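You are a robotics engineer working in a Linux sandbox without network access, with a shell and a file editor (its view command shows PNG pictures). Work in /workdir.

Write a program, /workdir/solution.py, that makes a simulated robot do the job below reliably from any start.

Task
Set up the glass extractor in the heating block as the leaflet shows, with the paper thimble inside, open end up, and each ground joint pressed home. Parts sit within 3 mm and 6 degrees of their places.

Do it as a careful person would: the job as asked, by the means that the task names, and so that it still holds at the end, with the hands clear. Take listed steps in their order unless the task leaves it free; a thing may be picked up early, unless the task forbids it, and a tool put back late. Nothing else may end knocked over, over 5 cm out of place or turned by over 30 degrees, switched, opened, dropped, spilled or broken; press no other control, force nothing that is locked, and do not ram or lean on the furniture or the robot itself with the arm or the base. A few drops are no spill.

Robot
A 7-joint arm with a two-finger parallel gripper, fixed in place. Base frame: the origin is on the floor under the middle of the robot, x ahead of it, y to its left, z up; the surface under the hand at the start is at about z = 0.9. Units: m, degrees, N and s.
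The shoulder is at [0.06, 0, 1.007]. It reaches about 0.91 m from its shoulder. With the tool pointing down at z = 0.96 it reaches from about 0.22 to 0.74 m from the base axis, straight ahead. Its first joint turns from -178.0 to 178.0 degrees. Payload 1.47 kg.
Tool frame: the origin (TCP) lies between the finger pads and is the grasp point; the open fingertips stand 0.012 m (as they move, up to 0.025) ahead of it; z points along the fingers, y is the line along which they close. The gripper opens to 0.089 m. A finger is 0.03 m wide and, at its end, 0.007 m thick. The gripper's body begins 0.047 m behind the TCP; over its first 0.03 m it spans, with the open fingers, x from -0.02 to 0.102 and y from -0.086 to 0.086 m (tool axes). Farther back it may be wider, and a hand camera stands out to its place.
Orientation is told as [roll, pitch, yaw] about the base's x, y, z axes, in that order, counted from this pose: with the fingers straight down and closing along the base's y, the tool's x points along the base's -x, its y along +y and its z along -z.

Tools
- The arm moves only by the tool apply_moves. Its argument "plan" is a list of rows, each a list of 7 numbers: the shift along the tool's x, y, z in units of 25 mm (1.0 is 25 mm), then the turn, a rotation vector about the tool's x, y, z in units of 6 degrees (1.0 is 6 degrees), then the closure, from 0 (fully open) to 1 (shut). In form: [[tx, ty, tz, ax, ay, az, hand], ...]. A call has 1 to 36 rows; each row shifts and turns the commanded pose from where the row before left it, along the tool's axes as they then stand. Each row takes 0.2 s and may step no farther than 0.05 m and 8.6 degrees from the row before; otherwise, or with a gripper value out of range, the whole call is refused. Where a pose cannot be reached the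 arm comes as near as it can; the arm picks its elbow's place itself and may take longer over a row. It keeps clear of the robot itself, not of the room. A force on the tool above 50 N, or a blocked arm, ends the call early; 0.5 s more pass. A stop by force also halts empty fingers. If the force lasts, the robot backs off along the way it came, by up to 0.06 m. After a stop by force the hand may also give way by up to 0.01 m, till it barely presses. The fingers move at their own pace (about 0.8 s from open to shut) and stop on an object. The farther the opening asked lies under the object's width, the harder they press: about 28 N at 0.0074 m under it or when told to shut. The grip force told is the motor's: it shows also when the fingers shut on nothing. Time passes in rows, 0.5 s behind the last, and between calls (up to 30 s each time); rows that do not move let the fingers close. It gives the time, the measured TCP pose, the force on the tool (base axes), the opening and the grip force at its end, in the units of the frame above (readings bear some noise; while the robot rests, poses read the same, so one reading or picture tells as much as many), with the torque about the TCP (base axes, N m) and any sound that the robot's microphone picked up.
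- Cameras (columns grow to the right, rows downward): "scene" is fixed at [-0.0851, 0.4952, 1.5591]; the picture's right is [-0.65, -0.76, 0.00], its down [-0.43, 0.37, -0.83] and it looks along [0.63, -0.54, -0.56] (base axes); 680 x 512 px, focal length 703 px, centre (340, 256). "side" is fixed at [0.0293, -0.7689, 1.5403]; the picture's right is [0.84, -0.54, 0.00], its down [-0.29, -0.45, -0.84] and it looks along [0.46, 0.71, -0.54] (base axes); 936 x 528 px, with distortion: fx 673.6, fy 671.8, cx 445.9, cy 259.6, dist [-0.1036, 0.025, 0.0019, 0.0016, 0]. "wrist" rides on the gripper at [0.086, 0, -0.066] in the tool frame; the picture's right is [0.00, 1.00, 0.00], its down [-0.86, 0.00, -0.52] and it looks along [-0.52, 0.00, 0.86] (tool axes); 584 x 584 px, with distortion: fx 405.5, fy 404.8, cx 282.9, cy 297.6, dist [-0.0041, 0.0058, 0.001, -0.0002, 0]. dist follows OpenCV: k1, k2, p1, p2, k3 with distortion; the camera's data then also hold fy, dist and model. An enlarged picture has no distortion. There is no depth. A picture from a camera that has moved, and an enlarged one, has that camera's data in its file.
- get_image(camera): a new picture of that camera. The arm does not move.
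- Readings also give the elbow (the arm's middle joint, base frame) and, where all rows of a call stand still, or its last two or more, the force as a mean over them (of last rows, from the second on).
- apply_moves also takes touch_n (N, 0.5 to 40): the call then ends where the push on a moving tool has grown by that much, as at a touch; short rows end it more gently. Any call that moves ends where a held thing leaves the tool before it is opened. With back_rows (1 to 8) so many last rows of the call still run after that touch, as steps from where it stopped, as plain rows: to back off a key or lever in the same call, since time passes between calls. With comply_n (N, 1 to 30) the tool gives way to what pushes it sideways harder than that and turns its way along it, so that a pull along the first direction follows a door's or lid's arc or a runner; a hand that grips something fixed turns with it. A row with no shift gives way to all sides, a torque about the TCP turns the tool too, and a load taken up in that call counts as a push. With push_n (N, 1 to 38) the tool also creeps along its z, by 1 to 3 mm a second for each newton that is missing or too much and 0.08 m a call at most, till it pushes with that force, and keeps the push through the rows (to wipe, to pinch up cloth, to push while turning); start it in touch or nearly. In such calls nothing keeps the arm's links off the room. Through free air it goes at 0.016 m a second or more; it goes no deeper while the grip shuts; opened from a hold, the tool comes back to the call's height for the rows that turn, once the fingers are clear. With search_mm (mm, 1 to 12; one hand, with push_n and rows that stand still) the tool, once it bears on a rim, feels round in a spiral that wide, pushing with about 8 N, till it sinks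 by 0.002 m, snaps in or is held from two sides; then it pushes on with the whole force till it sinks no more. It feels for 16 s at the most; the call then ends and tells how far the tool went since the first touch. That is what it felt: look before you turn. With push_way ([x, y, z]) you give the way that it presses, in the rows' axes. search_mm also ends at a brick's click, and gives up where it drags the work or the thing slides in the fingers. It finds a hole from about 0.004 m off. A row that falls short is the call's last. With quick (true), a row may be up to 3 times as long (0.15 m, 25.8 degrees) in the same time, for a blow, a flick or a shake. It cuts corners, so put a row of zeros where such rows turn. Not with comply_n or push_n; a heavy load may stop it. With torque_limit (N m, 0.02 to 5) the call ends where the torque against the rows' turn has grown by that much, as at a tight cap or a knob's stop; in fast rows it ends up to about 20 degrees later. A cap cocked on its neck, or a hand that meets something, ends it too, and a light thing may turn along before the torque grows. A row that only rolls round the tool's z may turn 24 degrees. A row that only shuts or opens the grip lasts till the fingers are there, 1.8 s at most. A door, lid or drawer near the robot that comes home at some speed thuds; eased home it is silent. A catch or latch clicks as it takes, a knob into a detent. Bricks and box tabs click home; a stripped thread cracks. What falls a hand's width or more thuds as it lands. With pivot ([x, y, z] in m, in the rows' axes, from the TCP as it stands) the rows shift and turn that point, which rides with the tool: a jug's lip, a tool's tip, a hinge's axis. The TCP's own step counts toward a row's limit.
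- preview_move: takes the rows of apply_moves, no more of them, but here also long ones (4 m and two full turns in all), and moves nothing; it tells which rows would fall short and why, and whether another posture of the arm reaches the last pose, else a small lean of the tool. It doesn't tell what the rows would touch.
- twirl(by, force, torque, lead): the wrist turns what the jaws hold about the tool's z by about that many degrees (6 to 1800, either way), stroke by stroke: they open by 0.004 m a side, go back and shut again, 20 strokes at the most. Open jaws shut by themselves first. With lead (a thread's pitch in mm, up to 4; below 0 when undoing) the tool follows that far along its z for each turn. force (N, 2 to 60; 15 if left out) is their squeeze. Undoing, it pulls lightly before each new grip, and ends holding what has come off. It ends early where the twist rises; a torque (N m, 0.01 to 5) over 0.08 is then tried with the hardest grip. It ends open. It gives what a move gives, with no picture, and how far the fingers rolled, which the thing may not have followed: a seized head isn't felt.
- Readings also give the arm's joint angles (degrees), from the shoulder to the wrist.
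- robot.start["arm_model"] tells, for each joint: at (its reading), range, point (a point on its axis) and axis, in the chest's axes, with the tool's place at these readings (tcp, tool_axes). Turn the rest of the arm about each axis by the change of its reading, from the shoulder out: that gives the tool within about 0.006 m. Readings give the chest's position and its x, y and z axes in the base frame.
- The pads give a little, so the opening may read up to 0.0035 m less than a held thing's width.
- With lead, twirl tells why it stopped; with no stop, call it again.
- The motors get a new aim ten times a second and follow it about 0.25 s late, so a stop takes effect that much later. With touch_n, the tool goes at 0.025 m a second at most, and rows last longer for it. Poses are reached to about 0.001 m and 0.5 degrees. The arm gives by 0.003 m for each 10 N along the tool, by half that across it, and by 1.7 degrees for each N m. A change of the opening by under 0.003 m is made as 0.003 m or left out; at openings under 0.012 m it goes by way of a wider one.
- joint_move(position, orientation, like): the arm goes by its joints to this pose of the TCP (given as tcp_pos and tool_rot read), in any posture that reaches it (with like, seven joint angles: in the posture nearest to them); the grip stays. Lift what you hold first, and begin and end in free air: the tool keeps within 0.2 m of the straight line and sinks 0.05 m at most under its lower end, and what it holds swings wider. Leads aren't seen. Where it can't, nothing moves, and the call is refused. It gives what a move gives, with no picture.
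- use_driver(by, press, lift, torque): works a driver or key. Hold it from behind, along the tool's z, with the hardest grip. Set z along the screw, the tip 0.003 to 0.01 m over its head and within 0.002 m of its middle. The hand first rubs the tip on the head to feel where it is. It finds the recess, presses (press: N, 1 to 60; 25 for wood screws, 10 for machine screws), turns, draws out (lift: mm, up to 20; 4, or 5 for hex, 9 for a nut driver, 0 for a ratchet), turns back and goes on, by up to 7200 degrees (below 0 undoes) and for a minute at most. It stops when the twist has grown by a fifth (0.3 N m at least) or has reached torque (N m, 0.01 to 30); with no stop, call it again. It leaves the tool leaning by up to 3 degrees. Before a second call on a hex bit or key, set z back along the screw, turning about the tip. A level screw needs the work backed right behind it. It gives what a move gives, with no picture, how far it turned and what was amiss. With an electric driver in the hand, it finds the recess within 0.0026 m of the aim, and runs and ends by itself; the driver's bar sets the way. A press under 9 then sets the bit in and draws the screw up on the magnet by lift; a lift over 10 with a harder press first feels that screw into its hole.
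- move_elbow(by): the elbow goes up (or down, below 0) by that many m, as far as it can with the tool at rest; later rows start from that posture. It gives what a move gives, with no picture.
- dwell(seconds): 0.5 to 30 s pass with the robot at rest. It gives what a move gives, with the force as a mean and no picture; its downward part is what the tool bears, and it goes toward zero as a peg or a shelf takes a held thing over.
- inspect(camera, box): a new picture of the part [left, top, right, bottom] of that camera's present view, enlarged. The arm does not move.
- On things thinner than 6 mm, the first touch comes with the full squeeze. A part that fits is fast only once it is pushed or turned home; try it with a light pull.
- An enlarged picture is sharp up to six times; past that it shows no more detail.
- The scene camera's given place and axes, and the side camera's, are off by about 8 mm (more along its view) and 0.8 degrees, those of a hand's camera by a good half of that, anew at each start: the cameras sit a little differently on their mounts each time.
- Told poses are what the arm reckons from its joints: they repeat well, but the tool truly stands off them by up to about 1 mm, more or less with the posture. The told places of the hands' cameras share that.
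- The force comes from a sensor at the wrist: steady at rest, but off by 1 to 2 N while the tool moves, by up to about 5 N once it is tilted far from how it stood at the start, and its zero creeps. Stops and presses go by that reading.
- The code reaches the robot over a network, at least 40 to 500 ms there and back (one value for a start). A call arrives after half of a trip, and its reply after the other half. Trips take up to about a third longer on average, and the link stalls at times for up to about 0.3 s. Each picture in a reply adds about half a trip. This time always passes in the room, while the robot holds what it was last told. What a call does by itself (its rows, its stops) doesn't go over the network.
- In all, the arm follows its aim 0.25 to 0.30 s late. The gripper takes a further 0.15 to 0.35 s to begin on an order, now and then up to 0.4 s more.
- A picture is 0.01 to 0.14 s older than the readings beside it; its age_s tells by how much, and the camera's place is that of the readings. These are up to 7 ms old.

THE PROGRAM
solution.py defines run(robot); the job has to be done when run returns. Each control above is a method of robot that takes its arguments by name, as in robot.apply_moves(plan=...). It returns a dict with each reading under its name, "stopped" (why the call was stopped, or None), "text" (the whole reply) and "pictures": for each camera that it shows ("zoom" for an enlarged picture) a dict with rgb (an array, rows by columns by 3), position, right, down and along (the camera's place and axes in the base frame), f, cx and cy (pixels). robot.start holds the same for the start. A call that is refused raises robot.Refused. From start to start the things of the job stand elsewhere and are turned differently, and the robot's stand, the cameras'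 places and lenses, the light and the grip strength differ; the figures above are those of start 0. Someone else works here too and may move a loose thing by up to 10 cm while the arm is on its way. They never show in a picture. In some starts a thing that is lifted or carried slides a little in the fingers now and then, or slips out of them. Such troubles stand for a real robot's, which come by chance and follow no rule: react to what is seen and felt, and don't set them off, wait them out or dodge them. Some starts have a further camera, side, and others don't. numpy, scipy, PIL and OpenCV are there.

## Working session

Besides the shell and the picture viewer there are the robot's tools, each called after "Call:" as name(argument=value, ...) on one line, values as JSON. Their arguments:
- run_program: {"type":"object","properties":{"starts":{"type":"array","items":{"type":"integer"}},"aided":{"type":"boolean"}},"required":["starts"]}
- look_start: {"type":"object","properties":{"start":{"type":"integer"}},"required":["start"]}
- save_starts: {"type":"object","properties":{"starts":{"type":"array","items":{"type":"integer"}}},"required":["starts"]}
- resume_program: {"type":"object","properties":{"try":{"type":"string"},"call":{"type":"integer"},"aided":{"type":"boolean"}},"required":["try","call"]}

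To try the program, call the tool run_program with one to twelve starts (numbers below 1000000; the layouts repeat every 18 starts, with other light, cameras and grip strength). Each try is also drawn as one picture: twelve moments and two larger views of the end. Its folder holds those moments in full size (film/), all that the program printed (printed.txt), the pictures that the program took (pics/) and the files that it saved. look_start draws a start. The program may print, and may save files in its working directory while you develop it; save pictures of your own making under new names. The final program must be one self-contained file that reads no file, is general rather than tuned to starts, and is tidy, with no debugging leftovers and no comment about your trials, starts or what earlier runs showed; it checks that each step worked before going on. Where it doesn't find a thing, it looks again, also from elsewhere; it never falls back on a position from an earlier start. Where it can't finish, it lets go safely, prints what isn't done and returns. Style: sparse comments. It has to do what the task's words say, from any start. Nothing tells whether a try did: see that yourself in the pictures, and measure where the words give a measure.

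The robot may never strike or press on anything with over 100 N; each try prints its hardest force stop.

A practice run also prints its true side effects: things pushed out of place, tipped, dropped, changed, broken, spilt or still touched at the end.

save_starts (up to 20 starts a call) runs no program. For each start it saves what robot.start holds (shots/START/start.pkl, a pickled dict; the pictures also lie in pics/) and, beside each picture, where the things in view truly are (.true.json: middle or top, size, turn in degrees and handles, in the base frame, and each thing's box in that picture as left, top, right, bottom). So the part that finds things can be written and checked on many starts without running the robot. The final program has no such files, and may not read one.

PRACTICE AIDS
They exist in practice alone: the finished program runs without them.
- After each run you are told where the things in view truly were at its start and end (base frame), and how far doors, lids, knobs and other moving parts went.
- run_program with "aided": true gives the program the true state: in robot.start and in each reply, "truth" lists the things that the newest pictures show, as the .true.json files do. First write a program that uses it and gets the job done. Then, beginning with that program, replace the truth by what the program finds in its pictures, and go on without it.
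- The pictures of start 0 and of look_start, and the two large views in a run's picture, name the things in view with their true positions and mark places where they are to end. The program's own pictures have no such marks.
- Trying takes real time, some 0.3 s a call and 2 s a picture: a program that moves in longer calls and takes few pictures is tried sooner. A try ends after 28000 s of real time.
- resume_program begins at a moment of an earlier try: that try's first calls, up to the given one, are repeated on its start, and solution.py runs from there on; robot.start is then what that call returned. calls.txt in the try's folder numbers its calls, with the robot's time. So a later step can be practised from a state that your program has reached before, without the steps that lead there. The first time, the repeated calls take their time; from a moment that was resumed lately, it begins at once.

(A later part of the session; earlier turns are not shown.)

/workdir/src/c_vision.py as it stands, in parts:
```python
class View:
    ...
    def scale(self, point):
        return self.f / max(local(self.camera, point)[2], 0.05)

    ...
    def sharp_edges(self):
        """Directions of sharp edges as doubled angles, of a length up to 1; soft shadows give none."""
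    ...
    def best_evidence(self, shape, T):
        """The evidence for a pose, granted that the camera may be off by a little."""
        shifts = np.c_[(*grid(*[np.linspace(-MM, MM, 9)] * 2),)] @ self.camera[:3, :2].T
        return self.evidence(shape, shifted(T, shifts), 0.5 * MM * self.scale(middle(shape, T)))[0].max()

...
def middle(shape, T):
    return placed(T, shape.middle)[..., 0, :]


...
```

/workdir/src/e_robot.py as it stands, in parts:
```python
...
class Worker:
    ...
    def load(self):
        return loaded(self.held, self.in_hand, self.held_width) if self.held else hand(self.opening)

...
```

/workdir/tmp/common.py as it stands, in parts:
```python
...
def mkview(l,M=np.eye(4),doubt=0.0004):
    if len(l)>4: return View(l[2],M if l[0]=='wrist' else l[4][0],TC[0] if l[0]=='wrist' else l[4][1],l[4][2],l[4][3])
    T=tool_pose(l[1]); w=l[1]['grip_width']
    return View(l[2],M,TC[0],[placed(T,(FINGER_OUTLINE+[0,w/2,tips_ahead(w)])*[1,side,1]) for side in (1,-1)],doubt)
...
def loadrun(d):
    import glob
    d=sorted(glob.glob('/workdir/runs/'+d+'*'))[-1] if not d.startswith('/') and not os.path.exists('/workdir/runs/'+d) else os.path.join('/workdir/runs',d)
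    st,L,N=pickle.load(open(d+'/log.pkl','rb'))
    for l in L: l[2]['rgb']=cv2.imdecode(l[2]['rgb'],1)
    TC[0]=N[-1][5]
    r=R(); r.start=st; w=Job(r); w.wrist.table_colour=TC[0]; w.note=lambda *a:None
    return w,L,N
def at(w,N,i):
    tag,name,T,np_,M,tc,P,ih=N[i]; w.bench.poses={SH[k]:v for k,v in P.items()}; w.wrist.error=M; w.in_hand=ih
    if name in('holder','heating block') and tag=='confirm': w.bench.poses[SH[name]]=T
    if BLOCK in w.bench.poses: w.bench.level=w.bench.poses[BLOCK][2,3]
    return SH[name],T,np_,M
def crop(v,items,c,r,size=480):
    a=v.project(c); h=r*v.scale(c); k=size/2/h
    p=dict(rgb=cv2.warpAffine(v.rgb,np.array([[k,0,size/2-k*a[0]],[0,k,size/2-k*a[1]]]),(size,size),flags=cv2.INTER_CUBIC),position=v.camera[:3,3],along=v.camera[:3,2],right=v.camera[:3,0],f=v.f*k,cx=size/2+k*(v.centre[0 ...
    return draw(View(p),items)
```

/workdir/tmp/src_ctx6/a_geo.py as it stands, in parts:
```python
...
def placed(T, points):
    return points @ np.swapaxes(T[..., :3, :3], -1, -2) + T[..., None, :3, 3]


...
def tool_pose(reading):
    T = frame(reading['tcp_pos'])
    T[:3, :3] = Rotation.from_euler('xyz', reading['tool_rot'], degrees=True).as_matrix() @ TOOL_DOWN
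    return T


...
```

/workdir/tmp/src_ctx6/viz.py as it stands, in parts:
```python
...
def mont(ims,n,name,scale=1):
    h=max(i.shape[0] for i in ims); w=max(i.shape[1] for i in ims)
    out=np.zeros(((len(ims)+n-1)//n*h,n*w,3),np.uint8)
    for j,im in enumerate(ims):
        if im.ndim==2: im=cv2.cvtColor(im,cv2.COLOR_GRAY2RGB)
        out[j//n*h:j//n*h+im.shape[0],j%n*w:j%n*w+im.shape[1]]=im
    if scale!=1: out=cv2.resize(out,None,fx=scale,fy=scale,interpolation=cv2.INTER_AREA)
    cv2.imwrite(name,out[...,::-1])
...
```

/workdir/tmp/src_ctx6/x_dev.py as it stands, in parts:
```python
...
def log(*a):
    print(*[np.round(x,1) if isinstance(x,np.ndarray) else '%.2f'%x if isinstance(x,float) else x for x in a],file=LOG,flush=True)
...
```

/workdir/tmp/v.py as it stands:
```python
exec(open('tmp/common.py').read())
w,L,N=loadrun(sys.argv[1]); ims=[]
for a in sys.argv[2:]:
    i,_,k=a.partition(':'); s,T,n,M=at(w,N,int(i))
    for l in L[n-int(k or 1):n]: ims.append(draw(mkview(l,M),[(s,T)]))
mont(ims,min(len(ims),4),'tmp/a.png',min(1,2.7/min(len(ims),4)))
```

View /workdir/runs/031_start4/film.png

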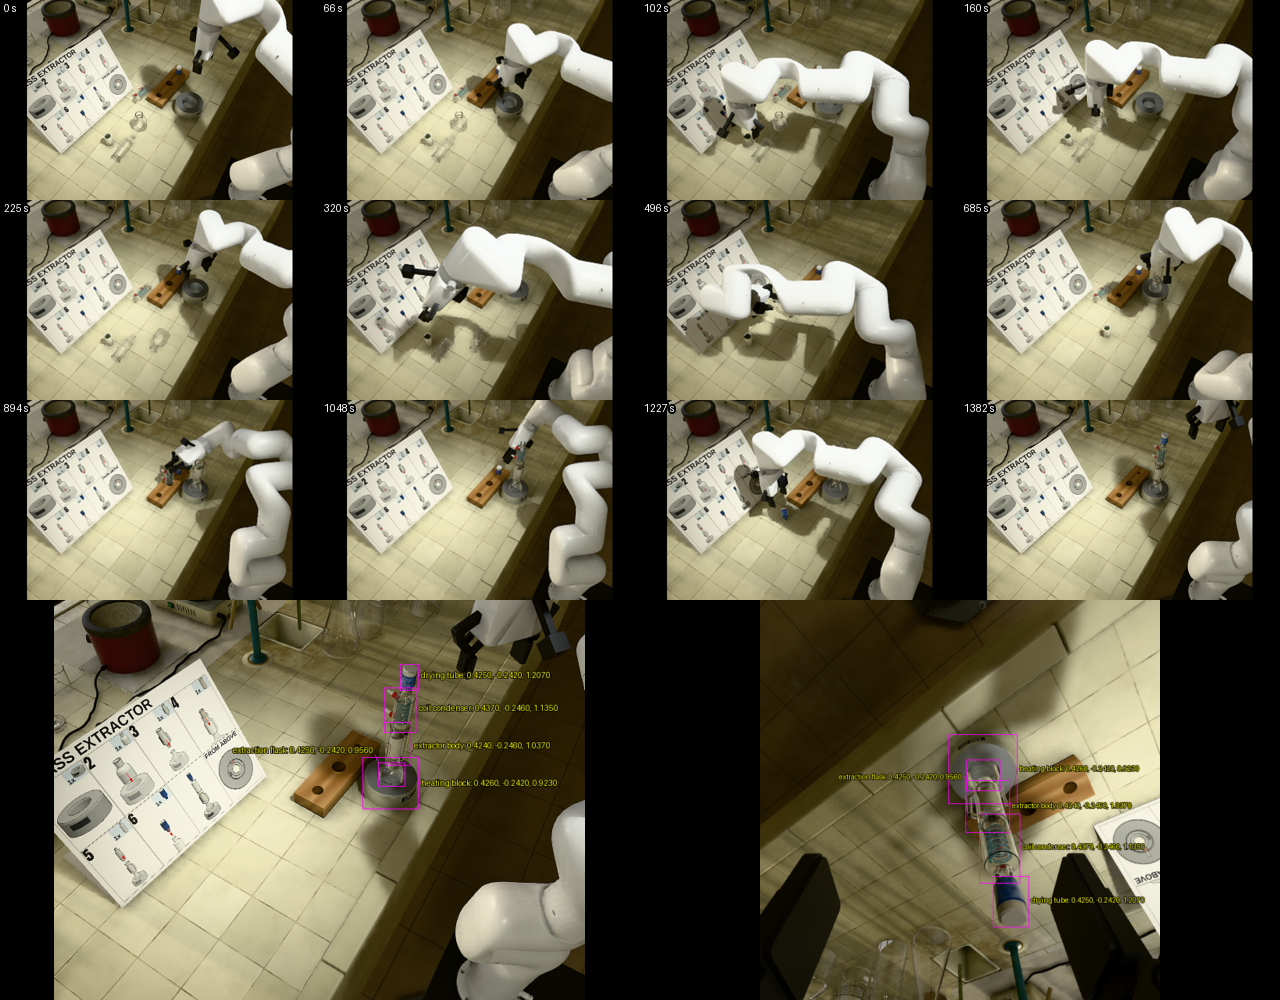

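```bash
cd /workdir; cat > tmp/t78.py <<'EOF'
import pickle,sys,numpy as np
st,L,N=pickle.load(open('/workdir/runs/%s/log.pkl'%sys.argv[1],'rb')); last=None
for i,l in enumerate(L):
    t=l[3]; row=[(round(t[k]['yaw']) if k in t and t[k]['tilt']<10 else None) for k in('heating block','extraction flask','extractor body','coil condenser')]
    if row!=last: print(i,round(l[1]['time_s']),row)
    last=row
for i,x in enumerate(N):
    if x[0] in('confirm','move') and x[1] in('extractor body','coil condenser') and x[2][2,3]>0.95: print(i,x[0],x[1],round(np.degrees(np.arctan2(x[2][1,0],x[2][0,0])),1),'block',round(np.degrees(np.arctan2(x[6]['heating block'][1,0],x[6]['heating block'][0,0])),1))
EOF
python3 tmp/t78.py 031_start4; sed -n '86,130p' runs/031_start4/log.txt | cut -c1-150
```

```text
0 5 [-95, -99, None, None]
39 187 [-104, None, None, None]
95 390 [-104, -138, None, None]
101 438 [-104, -168, None, None]
112 500 [-104, -168, -59, None]
120 558 [-104, -168, -104, None]
181 886 [-104, -168, -104, -94]
184 902 [-104, -170, -106, -94]
189 944 [-104, -170, -106, -104]
197 1008 [-104, -171, -107, -104]
250 1321 [-104, -176, -112, -109]
46 move extractor body -104.0 block -104.0
50 confirm extractor body -104.0 block -104.0
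56 confirm extractor body -103.6 block -103.5
76 t929 p189 hover condenser e[-0.   0.5 -0.2] dyaw 0.3 tilt 0.0/0 0.71
   #466 z 1.0420 F [-0.4, 0.0, 0.0] M [-0.01, -0.09, -0.02] w 0.0211 28.60
77 t944 p192 held condenser e[0.3 0.3 0.1] dyaw 0.7 tilt 0.5/1 0.80 0.77 [-0.1 -0.3  0.3] [ 0.2 -0.3  0.9] [-0.2  0.1 -0. ]
78 t952 p192 lower condenser  1.19 [0. 0. 0.]
79 t979 p196 confirm condenser e[ 0.7  0.2 -2.2] dyaw -0.1 tilt 0.0/0 2.09
80 t979 p196 move condenser  a0v s127 w22 c1.3 to [ 0.427 -0.242  1.074]
81 t988 p197 hover condenser e[ 0.7  0.2 -2.2] dyaw -0.1 tilt 0.0/0 0.82
   #498 z 1.2022 F [-0.6, -0.3, 0.1] M [0.02, -0.05, -0.01] w 0.0211 28.30
   #500 push_n=22 z 1.2009 F [-1.7, -0.3, 19.2] M [0.03, 0.12, 0.0] w 0.0211 28.00 heard: snap
82 t1027 p201 confirm condenser e[ 0.5  0.3 -1.2] dyaw 0.4 tilt 0.0/0 2.09
83 t1040 p203 confirm tube e[-0.1  0.2 -0.2] tilt 0.0/0 1.33
84 t1057 p204 hover tube e[-0.1  0.2 -0.2] tilt 0.0/0 0.24
   #532 z 0.9778 F [-0.5, -0.5, 0.2] M [0.06, -0.09, -0.06] w 0.0259 27.90
85 t1077 p204 trouble block  test drop of the drying tube
86 t1096 p206 confirm block e[ 0.   0.4 -0.7] dyaw 0.5 tilt 0.0/0 1.77
87 t1144 p212 confirm holder e[-0.4 -0.4 -0.7] dyaw -0.3 tilt 0.0/0 1.90
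88 t1170 p216 confirm condenser e[ 0.4  0.2 -1.2] dyaw 0.7 tilt 0.0/0 2.02
89 t1192 p232 candidate tube e[ 1.1 -0.5 -1.2] tilt 89.2/90 0.61 [6.1 4.1 3.9 3.1 1.6]
90 t1221 p234 confirm tube e[ 0.4 -0.7 -1.1] tilt 88.1/90 1.31
91 t1221 p234 move tube  a90v s27 w55 c4.0 to [0.528 0.02  0.912]
92 t1229 p235 hover tube e[ 0.4 -0.7 -1.1] tilt 88.1/90 0.42
   #618 z 0.9311 F [-0.8, -0.3, 0.0] M [-0.01, -0.13, -0.02] w 0.0552 28.00
93 t1238 p238 held tube e[ 0.4 -0.5 -0.5] tilt 88.1/89 0.18 0.17 [-0.   0.   0.3] [ 0.7 -0.1  0.5] [0.  0.  0.1]
94 t1248 p241 held tube e[-0.7  0.2 -1.2] tilt 90.2/92 0.37 0.40 [ 0.3 -0.1 -0.3] [ 1.7 -0.3 -0.6] [-0.  -0.  -0.9]
95 t1254 p241 lower tube  0.43 [0. 0. 0.]
96 t1265 p243 confirm tube e[-0.4 -0.5  0.3] tilt 90.3/90 1.37
97 t1265 p243 move tube  a75^ s48 w26 c4.5 to [ 0.538 -0.292  0.92 ]
98 t1278 p244 hover tube e[-0.4 -0.5  0.3] tilt 90.3/90 0.33
   #644 z 0.9345 F [-0.8, -0.3, 0.0] M [-0.03, -0.12, -0.01] w 0.0259 28.40
99 t1286 p247 held tube e[-0.1 -0.6  0.9] tilt 90.3/90 0.22 0.21 [0.3 0.2 0.3] [ 1.1  0.2 -0.1] [ 0.  -0.1 -0. ]
100 t1300 p250 held tube e[-0.9  0.7  0.2] tilt 0.1/1 0.45 0.44 [0.5 0.3 0.7] [0.9 0.4 0.6] [ 0.2 -0.3 -0. ]
101 t1308 p250 lower tube  1.06 [0. 0. 0.]
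102 t1324 p252 confirm tube e[ 0.1  0.2 -0.2] tilt 0.0/0 1.44
103 t1324 p252 move tube  a15v s55 w26 c1.5 to [ 0.426 -0.242  1.178]
104 t1335 p253 hover tube e[ 0.1  0.2 -0.2] tilt 0.0/0 0.44
   #677 z 0.9763 F [-0.7, -0.2, -0.4] M [-0.01, -0.11, -0.03] w 0.0257 27.60
105 t1350 p256 held tube e[ 0.2 -0.1 -0.6] tilt 0.3/0 0.22 0.22 [0.  0.  0.3] [-0.4  0.4  0.4] [ 0.1  0.  -0. ]
106 t1357 p256 lower tube  1.87 [0. 0. 0.]
   #688 push_n=22 z 1.2344 F [-1.7, 0.0, 19.2] M [-0.04, 0.18, -0.01] w 0.0257 28.30 heard: snap
107 t1373 p258 confirm tube e[ 0.7  0.1 -1.2] tilt 0.0/0 1.73
peak MB 682 cpu 250
```

```bash
cd /workdir; cat > tmp/t79.py <<'EOF'
import pickle,sys,glob,numpy as np
for run in sorted(glob.glob('/workdir/runs/0[23][0168]*/log.pkl')):
    if run.split('/')[3][:3] not in('026','028','030','031'): continue
    st,L,N=pickle.load(open(run,'rb')); out=[]; last=None; prev=None
    for i,l in enumerate(L):
        t=l[3].get('extractor body'); b=l[3].get('heating block')
        if t is None or t is prev or abs(t['centre'][2]-1.037)>0.0015 or np.hypot(*(np.array(t['centre'])-b['centre'])[:2])>0.01: continue
        prev=t; d=(t['yaw']-b['yaw']+180)%360-180
        if last is None or abs(d-last)>0.45: out.append('%d:%.1f'%(l[1]['time_s'],d)); last=d
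        end=l[1]['time_s'],d
    if out:
        f=L[-1][3]['extraction flask']; print(run.split('/')[3],'off %.1f'%(1000*np.hypot(*(np.array(f['centre'])-b['centre'])[:2])),*out,'end %d:%.1f'%end)
EOF
python3 tmp/t79.py
```

```text
026_start28 off 0.0 540:-1.0 779:0.0 end 841:0.0
026_start29 off 0.0 328:0.0 484:1.0 end 618:1.0
026_start30 off 1.0 348:1.0 599:0.0 end 603:0.0
026_start31 off 1.0 357:1.0 end 605:1.0
026_start32 off 1.0 259:1.0 452:0.0 489:1.0 end 563:1.0
026_start33 off 1.4 365:0.0 end 760:0.0
026_start34 off 0.0 244:1.0 end 481:1.0
026_start35 off 0.0 342:0.0 end 710:0.0
028_start36 off 1.0 264:0.0 end 959:0.0
028_start37 off 1.0 277:1.0 end 548:1.0
028_start38 off 1.0 242:0.0 429:1.0 end 490:1.0
028_start39 off 1.0 317:7.0 354:1.0 end 602:1.0
028_start40 off 1.0 236:-1.0 411:0.0 end 472:0.0
028_start41 off 1.0 270:-1.0 end 522:-1.0
028_start43 off 0.0 251:-1.0 533:0.0 end 606:0.0
030_start21 off 1.4 515:1.0 end 1118:1.0
030_start7 off 1.0 621:0.0 end 1380:0.0
031_start12 off 0.0 659:5.0 695:-1.0 911:0.0 1159:-1.0 end 1882:-1.0
031_start19 off 1.0 411:0.0 end 1007:0.0
031_start2 off 1.0 1402:0.0 end 2282:0.0
031_start4 off 1.0 577:0.0 902:-2.0 1007:-3.0 1321:-8.0 end 1373:-8.0
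```

```bash
cd /workdir; cat > tmp/t80.py <<'EOF'
import pickle,sys,glob,numpy as np
n=0
for run in sorted(glob.glob('/workdir/runs/*/log.pkl')):
    try: st,L,N=pickle.load(open(run,'rb'))
    except Exception: continue
    if run.split('/')[3][:3]=='027': continue
    n+=1
    first={}
    for x in N:
        if x[0] in('move','hover'): first.setdefault(x[1].split()[-1],x[3])
    seen={t['name']:(t,0) for t in st.get('truth',[])}
    for i,l in enumerate(L):
        for k,t in l[3].items():
            if k in seen and t is not seen[k][0]:
                p,when=seen[k]; d=np.linalg.norm(np.array(t['centre'])-p['centre'])
                if d>0.008 and i<=first.get(k.split()[-1],9999): print(run.split('/')[3],k,'%.0f mm'%(d*1000),'turn %.0f'%((t['yaw']-p['yaw']+180)%360-180),'between t=%d and %d'%(when,l[1]['time_s']))
            if k not in seen or t is not seen[k][0]: seen[k]=t,l[1]['time_s']
print(n,'runs')
EOF
python3 tmp/t80.py
```

```text
020_start0 test tube 44 mm turn 1 between t=685 and 844
020_start0 test tube 44 mm turn -1 between t=844 and 1255
020_start0 test tube 44 mm turn 1 between t=1255 and 1541
020_start0 test tube 61 mm turn 17 between t=1820 and 1832
020_start2 test tube 42 mm turn 37 between t=418 and 423
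020_start2 test tube 42 mm turn -37 between t=533 and 1071
020_start2 test tube 44 mm turn 1 between t=1172 and 1175
020_start2 test tube 60 mm turn 36 between t=1175 and 1288
020_start2 test tube 42 mm turn -37 between t=1288 and 1291
020_start2 test tube 42 mm turn 37 between t=1291 and 1298
021_start3 test tube 44 mm turn 1 between t=97 and 100
021_start3 test tube 60 mm turn 36 between t=470 and 484
022_start10 extraction flask 67 mm turn 0 between t=107 and 114
022_start3 test tube 44 mm turn 1 between t=97 and 100
022_start3 test tube 60 mm turn 36 between t=100 and 206
022_start3 test tube 60 mm turn -36 between t=206 and 315
022_start3 test tube 60 mm turn 36 between t=327 and 338
022_start7 test tube 42 mm turn 37 between t=347 and 360
022_start9 extraction flask 52 mm turn -1 between t=109 and 117
023_start14 test tube 91 mm turn 51 between t=108 and 116
023_start14 test tube 31 mm turn 0 between t=116 and 123
023_start14 test tube 60 mm turn -51 between t=123 and 136
023_start14 test tube 44 mm turn 1 between t=354 and 360
023_start14 test tube 60 mm turn 36 between t=360 and 372
023_start14 test tube 42 mm turn -37 between t=387 and 425
023_start14 test tube 44 mm turn 1 between t=425 and 431
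023_start14 test tube 60 mm turn 36 between t=431 and 443
023_start14 test tube 97 mm turn 14 between t=451 and 620
023_start14 test tube 48 mm turn -50 between t=625 and 637
023_start14 test tube 44 mm turn -1 between t=637 and 643
023_start14 test tube 42 mm turn 37 between t=643 and 654
023_start17 extraction flask 80 mm turn 2 between t=114 and 128
024_start11 extraction flask 93 mm turn -2 between t=120 and 129
024_start12 test tube 42 mm turn 37 between t=153 and 445
024_start15 extraction flask 59 mm turn 6 between t=140 and 147
024_start6 test tube 60 mm turn -36 between t=77 and 122
024_start6 test tube 60 mm turn 36 between t=139 and 180
024_start6 test tube 60 mm turn -36 between t=180 and 204
025_start21 test tube 44 mm turn 1 between t=141 and 145
025_start21 test tube 60 mm turn 36 between t=408 and 421
025_start24 extraction flask 94 mm turn -1 between t=142 and 153
026_start28 test tube 71 mm turn 50 between t=121 and 323
026_start28 test tube 36 mm turn -33 between t=323 and 327
026_start28 test tube 121 mm turn 19 between t=327 and 346
026_start31 extraction flask 80 mm turn 3 between t=175 and 181
026_start31 extraction flask 14 mm turn 0 between t=181 and 187
026_start31 test tube 42 mm turn -37 between t=222 and 228
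026_start32 extraction flask 62 mm turn 8 between t=101 and 112
026_start32 test tube 96 mm turn 18 between t=112 and 119
026_start32 test tube 96 mm turn -18 between t=122 and 125
026_start32 test tube 60 mm turn 51 between t=127 and 129
026_start32 test tube 48 mm turn -50 between t=129 and 138
026_start32 test tube 44 mm turn -1 between t=138 and 151
026_start32 test tube 60 mm turn 51 between t=151 and 351
026_start32 test tube 48 mm turn -50 between t=351 and 362
026_start32 test tube 60 mm turn 36 between t=367 and 377
028_start36 test tube 61 mm turn 17 between t=410 and 473
028_start36 test tube 35 mm turn 33 between t=474 and 484
028_start36 test tube 91 mm turn -51 between t=484 and 569
028_start36 test tube 96 mm turn 18 between t=569 and 620
028_start36 test tube 61 mm turn -17 between t=629 and 638
028_start36 test tube 60 mm turn 36 between t=638 and 705
028_start37 extraction flask 54 mm turn -4 between t=108 and 116
028_start39 test tube 60 mm turn 36 between t=383 and 393
029_start11 paper thimble 163 mm turn -160 between t=150 and 175
029_start11 drying tube 412 mm turn -78 between t=189 and 211
029_start11 extraction flask 88 mm turn -18 between t=225 and 248
029_start12 paper thimble 27 mm turn 29 between t=145 and 166
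029_start12 drying tube 453 mm turn -152 between t=182 and 202
029_start12 extraction flask 172 mm turn -61 between t=219 and 240
029_start19 paper thimble 8 mm turn -87 between t=131 and 154
029_start19 drying tube 690 mm turn 142 between t=174 and 193
029_start19 extraction flask 78 mm turn 175 between t=208 and 232
029_start2 paper thimble 42 mm turn -64 between t=136 and 159
029_start2 drying tube 260 mm turn 83 between t=176 and 204
029_start2 extraction flask 79 mm turn -13 between t=220 and 243
029_start21 test tube 44 mm turn 1 between t=140 and 145
029_start21 paper thimble 396 mm turn -84 between t=191 and 215
029_start21 extraction flask 97 mm turn -4 between t=231 and 258
029_start21 drying tube 360 mm turn 61 between t=231 and 258
029_start21 extraction flask 258 mm turn -106 between t=301 and 328
029_start31 paper thimble 185 mm turn -123 between t=177 and 198
029_start31 drying tube 246 mm turn -92 between t=214 and 235
029_start31 extraction flask 70 mm turn 167 between t=252 and 275
029_start4 paper thimble 72 mm turn 61 between t=165 and 189
029_start4 test tube 60 mm turn -36 between t=165 and 189
029_start4 drying tube 251 mm turn 86 between t=204 and 231
029_start4 extraction flask 42 mm turn 85 between t=252 and 278
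029_start7 paper thimble 134 mm turn -6 between t=228 and 252
029_start7 test tube 42 mm turn 37 between t=228 and 252
029_start7 drying tube 197 mm turn 66 between t=279 and 304
029_start7 extraction flask 76 mm turn 12 between t=321 and 345
030_start12 extraction flask 79 mm turn -86 between t=143 and 157
030_start12 test tube 42 mm turn 37 between t=194 and 275
030_start2 extraction flask 65 mm turn -5 between t=113 and 123
030_start2 extraction flask 66 mm turn -150 between t=190 and 216
030_start21 test tube 60 mm turn -36 between t=119 and 142
030_start21 extraction flask 80 mm turn -151 between t=194 and 217
030_start21 paper thimble 385 mm turn -102 between t=553 and 578
030_start21 test tube 60 mm turn 36 between t=553 and 578
030_start21 drying tube 320 mm turn -122 between t=886 and 910
030_start7 extraction flask 92 mm turn 2 between t=223 and 233
030_start7 extraction flask 35 mm turn 8 between t=306 and 332
030_start7 paper thimble 169 mm turn 174 between t=664 and 685
030_start7 drying tube 510 mm turn -164 between t=1097 and 1123
031_start12 heating block 52 mm turn 2 between t=57 and 63
031_start12 test tube 42 mm turn -37 between t=131 and 194
031_start12 extraction flask 15 mm turn 51 between t=214 and 231
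031_start12 test tube 42 mm turn 37 between t=231 and 243
031_start12 test tube 42 mm turn -37 between t=269 and 338
031_start12 test tube 42 mm turn 37 between t=344 and 364
031_start12 paper thimble 174 mm turn -7 between t=740 and 766
031_start12 drying tube 520 mm turn 136 between t=1609 and 1643
031_start19 extraction flask 98 mm turn -177 between t=140 and 162
031_start19 paper thimble 47 mm turn 137 between t=449 and 469
031_start19 drying tube 354 mm turn 54 between t=763 and 782
031_start2 extraction flask 94 mm turn 22 between t=140 and 166
031_start2 paper thimble 106 mm turn -37 between t=1447 and 1470
031_start2 drying tube 348 mm turn -137 between t=2003 and 2026
031_start4 heating block 87 mm turn -9 between t=163 and 187
031_start4 extraction flask 115 mm turn -79 between t=163 and 187
031_start4 paper thimble 151 mm turn -135 between t=619 and 650
031_start4 drying tube 273 mm turn 137 between t=1057 and 1080
62 runs
```

```bash
cd /workdir; grep -E "flask|trouble" runs/031_start2/log.txt | cut -c1-150 | head -50; echo; grep -E "thimble|trouble" runs/031_start12/log.txt | cut -c1-150 | tail -42 | head -32
```

```text
4 t19 p16 survey flask e[-1.7  1.8  0.6] tilt 0.0/0 0.41
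15 t128 p38 confirm flask e[-0.  -0.1  0.8] tilt 0.0/0 2.13
16 t141 p39 hover flask e[-0.  -0.1  0.8] tilt 0.0/0 0.42
17 t161 p39 trouble block  test drop of the flask
26 t288 p89 candidate flask e[ 203.8 -112.2   34.7] tilt 92.3/90 0.05 [0.5 0.4 0.4 0.4 0.  0. ]
27 t326 p109 candidate flask e[-524.6 -452.4   -1.7] tilt 89.1/90 0.20 [2.  1.9 1.8 1.8 0.4 0.4]
28 t356 p111 confirm flask e[-542.2 -477.2   -2.6] tilt 93.6/90 0.13
29 t368 p113 confirm flask e[ 72.5 441.7  -1.4] tilt 89.9/90 0.13
30 t382 p115 confirm flask e[-615.8 -474.1   -2.4] tilt 93.8/90 0.10
31 t399 p117 confirm flask e[-29.2 462.9  -2.3] tilt 90.2/90 0.43
32 t419 p133 candidate flask e[-352.6  138.2   -1.3] tilt 98.1/90 0.16 [1.6 1.5 1.3 1.3 0.2 0.1]
33 t450 p135 confirm flask e[-350.8  155.1   -0.4] tilt 87.9/90 -0.02
34 t460 p137 confirm flask e[-350.9  118.1   -0.7] tilt 83.3/90 0.25
35 t470 p139 confirm flask e[-280.5  140.    -0.3] tilt 86.5/90 0.00
36 t481 p141 confirm flask e[-4.113e+02  1.583e+02  1.000e-01] tilt 92.1/90 -0.06
37 t481 p141 trouble block  the flask is nowhere to be seen
44 t566 p173 candidate flask e[ 190.1 -109.8   35.5] tilt 91.1/90 0.05 [0.5 0.5 0.4 0.4 0.  0. ]
45 t604 p193 candidate flask e[-524.7 -451.5   -1.9] tilt 92.4/90 0.20 [2.  1.9 1.7 1.7 0.4 0.4]
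46 t634 p195 confirm flask e[-542.3 -475.4   -3.7] tilt 95.4/90 0.22
47 t649 p197 confirm flask e[-109.8  440.7   -0.9] tilt 99.1/90 0.06
48 t656 p199 confirm flask e[-194.1  172.    -0.3] tilt 87.6/90 -0.03
49 t665 p201 confirm flask e[ 123.6 -347.6   -7.4] tilt 91.6/90 0.41
50 t686 p217 candidate flask e[-4.629e+02 -3.793e+02  1.000e-01] tilt 90.2/90 0.19 [1.9 1.4 1.3 1.2 0.2 0.1]
51 t724 p219 confirm flask e[-469.  -390.7   -1.9] tilt 91.5/90 0.08
52 t739 p221 confirm flask e[-3.658e+02  1.614e+02  2.000e-01] tilt 95.2/90 0.03
53 t754 p223 confirm flask e[ 132.5 -163.2   -1.4] tilt 76.5/90 0.45
54 t769 p225 confirm flask e[-535.4 -575.6    2.4] tilt 88.6/90 -0.06
55 t769 p225 trouble block  the flask is nowhere to be seen
64 t903 p275 candidate flask e[ 195.1 -105.6   34.1] tilt 90.6/90 0.04 [0.4 0.4 0.4 0.4 0.  0. ]
65 t940 p295 candidate flask e[-5.248e+02 -4.528e+02 -5.000e-01] tilt 90.2/90 0.20 [2.  1.9 1.9 1.8 0.4 0.4]
66 t969 p297 confirm flask e[-542.3 -478.    -1.3] tilt 94.3/90 0.17
67 t978 p299 confirm flask e[-642.  -640.5   -1.9] tilt 89.5/90 0.02
68 t993 p301 confirm flask e[-106.7  445.3   -2.1] tilt 91.5/90 0.02
69 t1002 p303 confirm flask e[ 91.9 433.8  -3.4] tilt 94.5/90 0.12
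70 t1021 p319 candidate flask e[-330.8  138.2   -1.4] tilt 97.5/90 0.19 [1.9 1.6 1.4 1.4 0.2 0.1]
71 t1052 p321 confirm flask e[-353.1  148.9   -2.2] tilt 87.6/90 0.03
72 t1068 p323 confirm flask e[-557.9 -557.7    1.2] tilt 101.6/90 0.11
73 t1082 p325 confirm flask e[ 136.1 -167.5   -2.9] tilt 90.1/90 0.55
74 t1093 p327 confirm flask e[-473.8 -423.8    0.9] tilt 89.1/90 -0.00
75 t1093 p327 trouble block  the flask is nowhere to be seen
82 t1174 p359 candidate flask e[ 0.  -0.2 -0.7] tilt 88.8/90 0.28 [2.8 1.5 1.4 1.3 0.2 0.2]
83 t1200 p361 confirm flask e[-0.2 -0.1 -0.2] tilt 89.6/90 1.28
84 t1200 p361 move flask  a60v s91 w31 c3.3 to [0.564 0.167 0.9  ]
85 t1212 p362 hover flask e[-0.2 -0.1 -0.2] tilt 89.6/90 0.16
86 t1220 p365 held flask e[ 0.1 -0.1  0.4] tilt 89.8/90 0.71 0.69 [ 0.3 -0.1 -0.5] [ 0.1 -0.8 -0.5] [-0.1 -0.4  0. ]
87 t1230 p368 held flask e[0.7 0.7 2.3] tilt 0.1/1 0.33 0.34 [-0.3 -0.2 -0.5] [-3.1 -0.8 -1.5] [-0.1  0.2  0. ]
88 t1236 p368 lower flask  1.71 [0. 0. 0.]
89 t1248 p370 confirm flask e[1.1 0.4 0.8] tilt 0.0/0 2.20
90 t1248 p370 move flask  a0v s90 w31 c1.4 to [ 0.469 -0.04   0.914]
91 t1256 p371 hover flask e[1.1 0.4 0.8] tilt 0.0/0 0.42

89 t902 p213 held thimble e[ 1.6  5.5 -8.1] tilt 12.0/1 0.07 0.31 [-0.3 -0.5 -0.3] [ -9.  -12.4 -13.9] [-9.8  7.2 -0. ]
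90 t904 p216 held thimble e[ 1.3  3.7 -9.2] tilt 0.4/11 0.21 0.27 [-0.1 -0.1 -0. ] [ -7.8 -14.8  15. ] [-0.   0.1 -0. ]
92 t909 p219 lower thimble  29.27 [0. 0. 0.]
93 t911 p222 held thimble e[  0.   40.1 -25.2] tilt 32.3/15 0.13 0.29 [0.2 0.4 0.4] [-26.4 -43.3 -10.9] [-27.8  17.2  -0.7]
94 t914 p225 held thimble e[  4.  -23.8 -28.7] tilt 33.3/44 -0.10 0.06 [0.6 0.8 0.3] [28.  51.8 16.7] [ 29.2 -16.2   1.3]
95 t918 p228 held thimble e[  3.1  22.8 -51.3] tilt 16.3/11 0.08 0.35 [0.9 1.5 0.5] [-20.6 -26.8 -11.9] [-12.8  10.1  -0.8]
97 t925 p231 lower thimble  0.02 [0. 0. 0.]
98 t932 p232 confirm thimble e[  0.9 -19.7 -69. ] tilt 0.0/47 -0.17
99 t945 p248 candidate thimble e[-123.6 -251.1 -198.7] tilt 94.7/47 0.13 [1.3 1.2 1.2 0.6 0.  0. ]
100 t972 p250 confirm thimble e[-116.3 -225.3 -195.1] tilt 128.8/47 0.30
101 t978 p252 confirm thimble e[-104.9 -229.8 -183. ] tilt 137.8/47 0.28
102 t987 p254 confirm thimble e[-103.6 -235.2 -177.1] tilt 138.6/47 0.35
103 t1003 p274 candidate thimble e[-124.  -272.9 -196.5] tilt 89.4/47 0.26 [2.6 2.6 2.  1.9 0.9 0.8]
104 t1035 p276 confirm thimble e[-132.2 -302.5 -190.1] tilt 61.2/47 0.29
105 t1044 p278 confirm thimble e[-133.3 -301.9 -193.6] tilt 71.0/47 0.30
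106 t1057 p280 confirm thimble e[-473.2  299.8 -197.3] tilt 90.6/47 0.15
107 t1072 p282 confirm thimble e[-490.8 -381.6 -198. ] tilt 92.5/47 0.09
108 t1085 p298 candidate thimble e[-427.8  185.2 -198.1] tilt 89.1/47 0.24 [2.4 2.2 2.1 2.  1.1 0.7]
109 t1109 p300 confirm thimble e[-430.1  201.5 -197.5] tilt 93.6/47 0.06
110 t1124 p302 confirm thimble e[ -79.3 -250.6 -168.3] tilt 34.9/47 0.10
111 t1137 p304 confirm thimble e[-453.7  180.9 -194.3] tilt 85.4/47 0.07
112 t1154 p306 confirm thimble e[-424.3  157.9 -197. ] tilt 93.1/47 -0.03
113 t1154 p306 trouble block  the thimble is nowhere to be seen
119 t1235 p323 confirm thimble e[-104.5   92.8  129. ] tilt 0.0/90 0.57
120 t1248 p339 candidate thimble e[1.8 1.5 2.6] tilt 90.1/90 0.35 [3.5 2.7 2.5 1.7 0.5 0.4]
121 t1272 p341 confirm thimble e[1.6 0.6 1.9] tilt 89.6/90 1.22
122 t1272 p341 move thimble  a75^ s68 w27 c4.1 to [0.509 0.203 0.901]
123 t1280 p342 hover thimble e[1.6 0.6 1.9] tilt 89.6/90 0.61
124 t1287 p345 held thimble e[ 1.8 -0.5  1.5] tilt 88.5/90 0.49 0.51 [0.7 1.4 0.2] [ 2.7 -3.2  2.1] [ 0.8 -0.5 -0. ]
125 t1296 p348 held thimble e[ 1.2 -0.   0.3] tilt 0.2/2 0.35 0.35 [ 0.  0. -0.] [-0.5 -1.4 -1.2] [-0. -0.  0.]
126 t1300 p348 lower thimble  -0.34 [0. 0. 0.]
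127 t1309 p350 confirm thimble e[1.1 1.  1. ] tilt 0.0/0 2.16
```

```bash
cd /workdir; sed -n '/^8[0-9] t8/,/^98 /p' runs/031_start12/log.txt | cut -c1-170; python3 tmp/v.py 031_start12 89:3 90:3 93:3 94:3 && echo ok
```

```text
81 t807 p183 confirm holder e[2.1 0.2 1. ] dyaw 0.2 tilt 0.0/0 2.23
82 t821 p187 confirm body e[1.4 0.  1. ] dyaw 1.3 tilt 0.0/0 2.29
83 t831 p189 confirm condenser e[ 1.  -0.7 -2.3] dyaw -0.4 tilt 90.0/90 1.71
84 t837 p191 confirm tube e[ 1.5 -0.5  1.5] tilt 0.0/0 1.63
85 t850 p207 candidate thimble e[1.3 0.7 1. ] tilt 0.0/0 0.63 [6.3 1.9 1.8 1.8 1.8 0.4]
86 t876 p209 confirm thimble e[1.5 0.9 1. ] tilt 0.0/0 2.13
87 t876 p209 move thimble  a60^ s73 w27 c3.5 to [0.591 0.052 1.057]
88 t886 p210 hover thimble e[1.5 0.9 1. ] tilt 0.0/0 0.48
   #541 z 0.9739 F [-2.0, 0.0, 2.8] M [0.37, -0.19, 0.23] w 0.0252 18.90
89 t902 p213 held thimble e[ 1.6  5.5 -8.1] tilt 12.0/1 0.07 0.31 [-0.3 -0.5 -0.3] [ -9.  -12.4 -13.9] [-9.8  7.2 -0. ]
90 t904 p216 held thimble e[ 1.3  3.7 -9.2] tilt 0.4/11 0.21 0.27 [-0.1 -0.1 -0. ] [ -7.8 -14.8  15. ] [-0.   0.1 -0. ]
91 t904 p219 hover body e[1.4 0.  1. ] dyaw 1.3 tilt 0.0/0 0.31
92 t909 p219 lower thimble  29.27 [0. 0. 0.]
93 t911 p222 held thimble e[  0.   40.1 -25.2] tilt 32.3/15 0.13 0.29 [0.2 0.4 0.4] [-26.4 -43.3 -10.9] [-27.8  17.2  -0.7]
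94 t914 p225 held thimble e[  4.  -23.8 -28.7] tilt 33.3/44 -0.10 0.06 [0.6 0.8 0.3] [28.  51.8 16.7] [ 29.2 -16.2   1.3]
95 t918 p228 held thimble e[  3.1  22.8 -51.3] tilt 16.3/11 0.08 0.35 [0.9 1.5 0.5] [-20.6 -26.8 -11.9] [-12.8  10.1  -0.8]
96 t918 p231 hover body e[1.4 1.  1. ] dyaw 0.3 tilt 0.0/0 0.28
97 t925 p231 lower thimble  0.02 [0. 0. 0.]
98 t932 p232 confirm thimble e[  0.9 -19.7 -69. ] tilt 0.0/47 -0.17
ok
```

View /workdir/tmp/a.png

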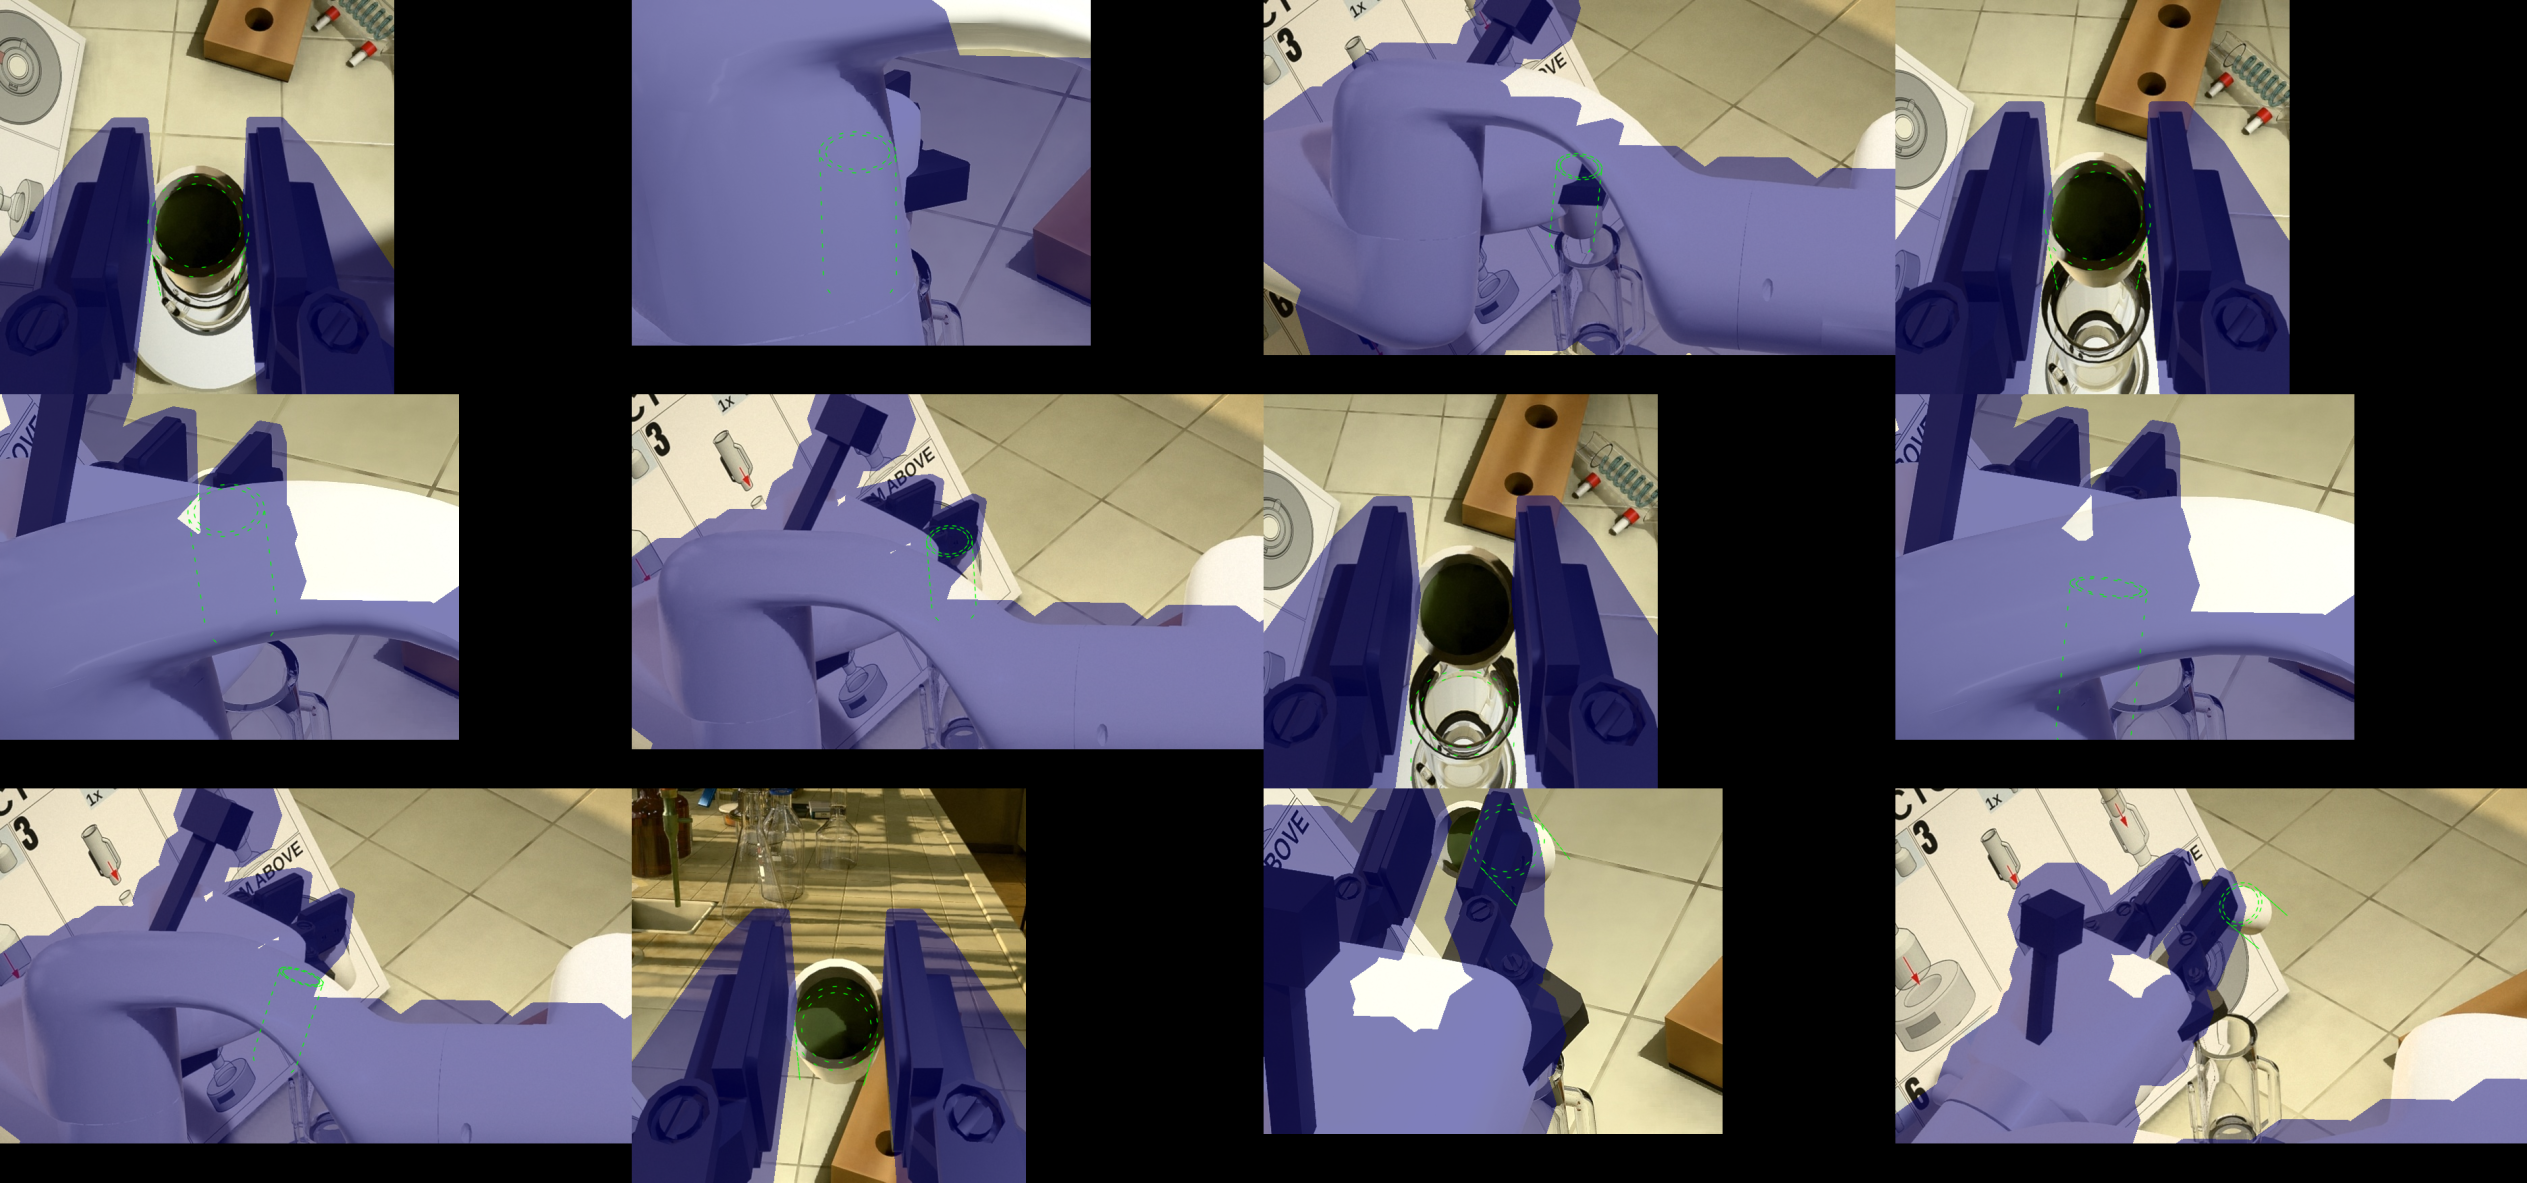

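```bash
cd /workdir; cat tmp/t57.py; cat > tmp/t81.py <<'EOF'
exec(open('tmp/common.py').read())
w,L,N=loadrun('031_start12'); s,T,n,M=at(w,N,89); l=L[n-3]; v=mkview(l,M); P=tool_pose(l[1])@w.in_hand
t=l[3]['paper thimble']; print(t['centre'],t['tilt'],middle(s,P),P[:3,2])
c=placed(P,np.array([[0,0,0.06]]))[0]
u=copy.copy(v); u.rgb=np.uint8(np.dstack([np.hypot(*np.moveaxis(v.sharp_edges(),-1,0))*200]*3))
g=copy.copy(v); g.rgb=np.uint8(255*(v.rgb/255)**0.45)
mont([crop(v,[(s,P)],c,0.025,600),crop(g,[],c,0.025,600),crop(u,[(s,P)],c,0.025,600)],3,'tmp/a.png',1)
print(v.scale(c),v.best_evidence(s,P))
EOF
python3 tmp/t81.py
```

```text
exec(open('tmp/common.py').read())
import glob
def cen(s,T): return placed(T,np.array([{BODY:[0.004,0,0.06],CONDENSER:[0,0.0125,0.0595]}.get(s,s.middle[0])]))[0]
def one(run):
    w,L,N=loadrun(os.path.dirname(run)); out=[]; rng=np.random.default_rng(1)
    for i,x in enumerate(N):
        if x[0]!='held': continue
        s,T,n,M=at(w,N,i); k=1
        while L[n-k][0]!='wrist': k+=1
        w.reading=L[n-1][1]; tool=w.tool
        t=L[n-1][3][[k for k,v in NAMES.items() if v is s][0]]
        if np.linalg.norm(cen(s,T)-t['centre'])>0.0025:
            if s is not TUBE: continue
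            T=frame(t['centre']-s.middle[0],UP,T[:3,0]); T=shifted(T,-tool[:3,1]*local(tool,T[:3,3])[1])
        V=[mkview(l,M) for l in L[n-k:n]]
        jaws=tool[:3,1]
        for kind in ('none','slide','pivot','big')[:4 if s.rods else 3]:
            if kind!='none' and not upright(T): continue
            P=T if kind=='none' else shifted(T,UP*rng.uniform(4,9)*MM) if kind=='slide' else twisted(T,np.r_[0,0,0,jaws*np.radians(rng.uniform(*((5,14) if kind=='pivot' else (15,30))))*rng.choice([-1,1])],tool[:3,3])
            w.views_of=lambda *a:V; w.held=s; w.in_hand=np.linalg.inv(tool)@P
            got=[]; w.note=lambda *a:got.append(a); w.gauge_held(); g=got[0]
            out.append((s.name+('' if upright(T) else ' lie'),kind,[np.linalg.norm(placed(P,d[None]*MM)[0]-T[:3,3])*1000 for d in g[5:7]],g[4]-g[3],os.path.basename(os.path.dirname(run)),i))
    return out
A=sum(pmap(one,sorted(glob.glob('/workdir/runs/02[56]*/log.pkl'))),[])
for name in sorted({a[0] for a in A}):
    B=[a for a in A if a[0]==name]
    bad=[a for a in B if a[2][1]>3 and a[2][1]>a[2][0]+1]; good=[a for a in B if a[2][0]>3 and a[2][1]<3]; need=[a for a in B if a[2][0]>3]
    print(name,'n',len(B),'bad',len(bad),np.sort([a[3] for a in bad])[-4:],'good',len(good),'of',len(need),np.percentile([a[3] for a in good] or [0],[0,10,25,50]),[(a[1],np.round(a[2]).tolist(),round(float(a[3]),2),a[4][2:],a[5]) for a in B if a[2][1]>3 and a[3]>0.08][:7])
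[0.59, 0.055, 1.144] 1 [0.59 0.05 1.15] [-0.  0.  1.]
6111.893304079396 0.2095499890592863
```

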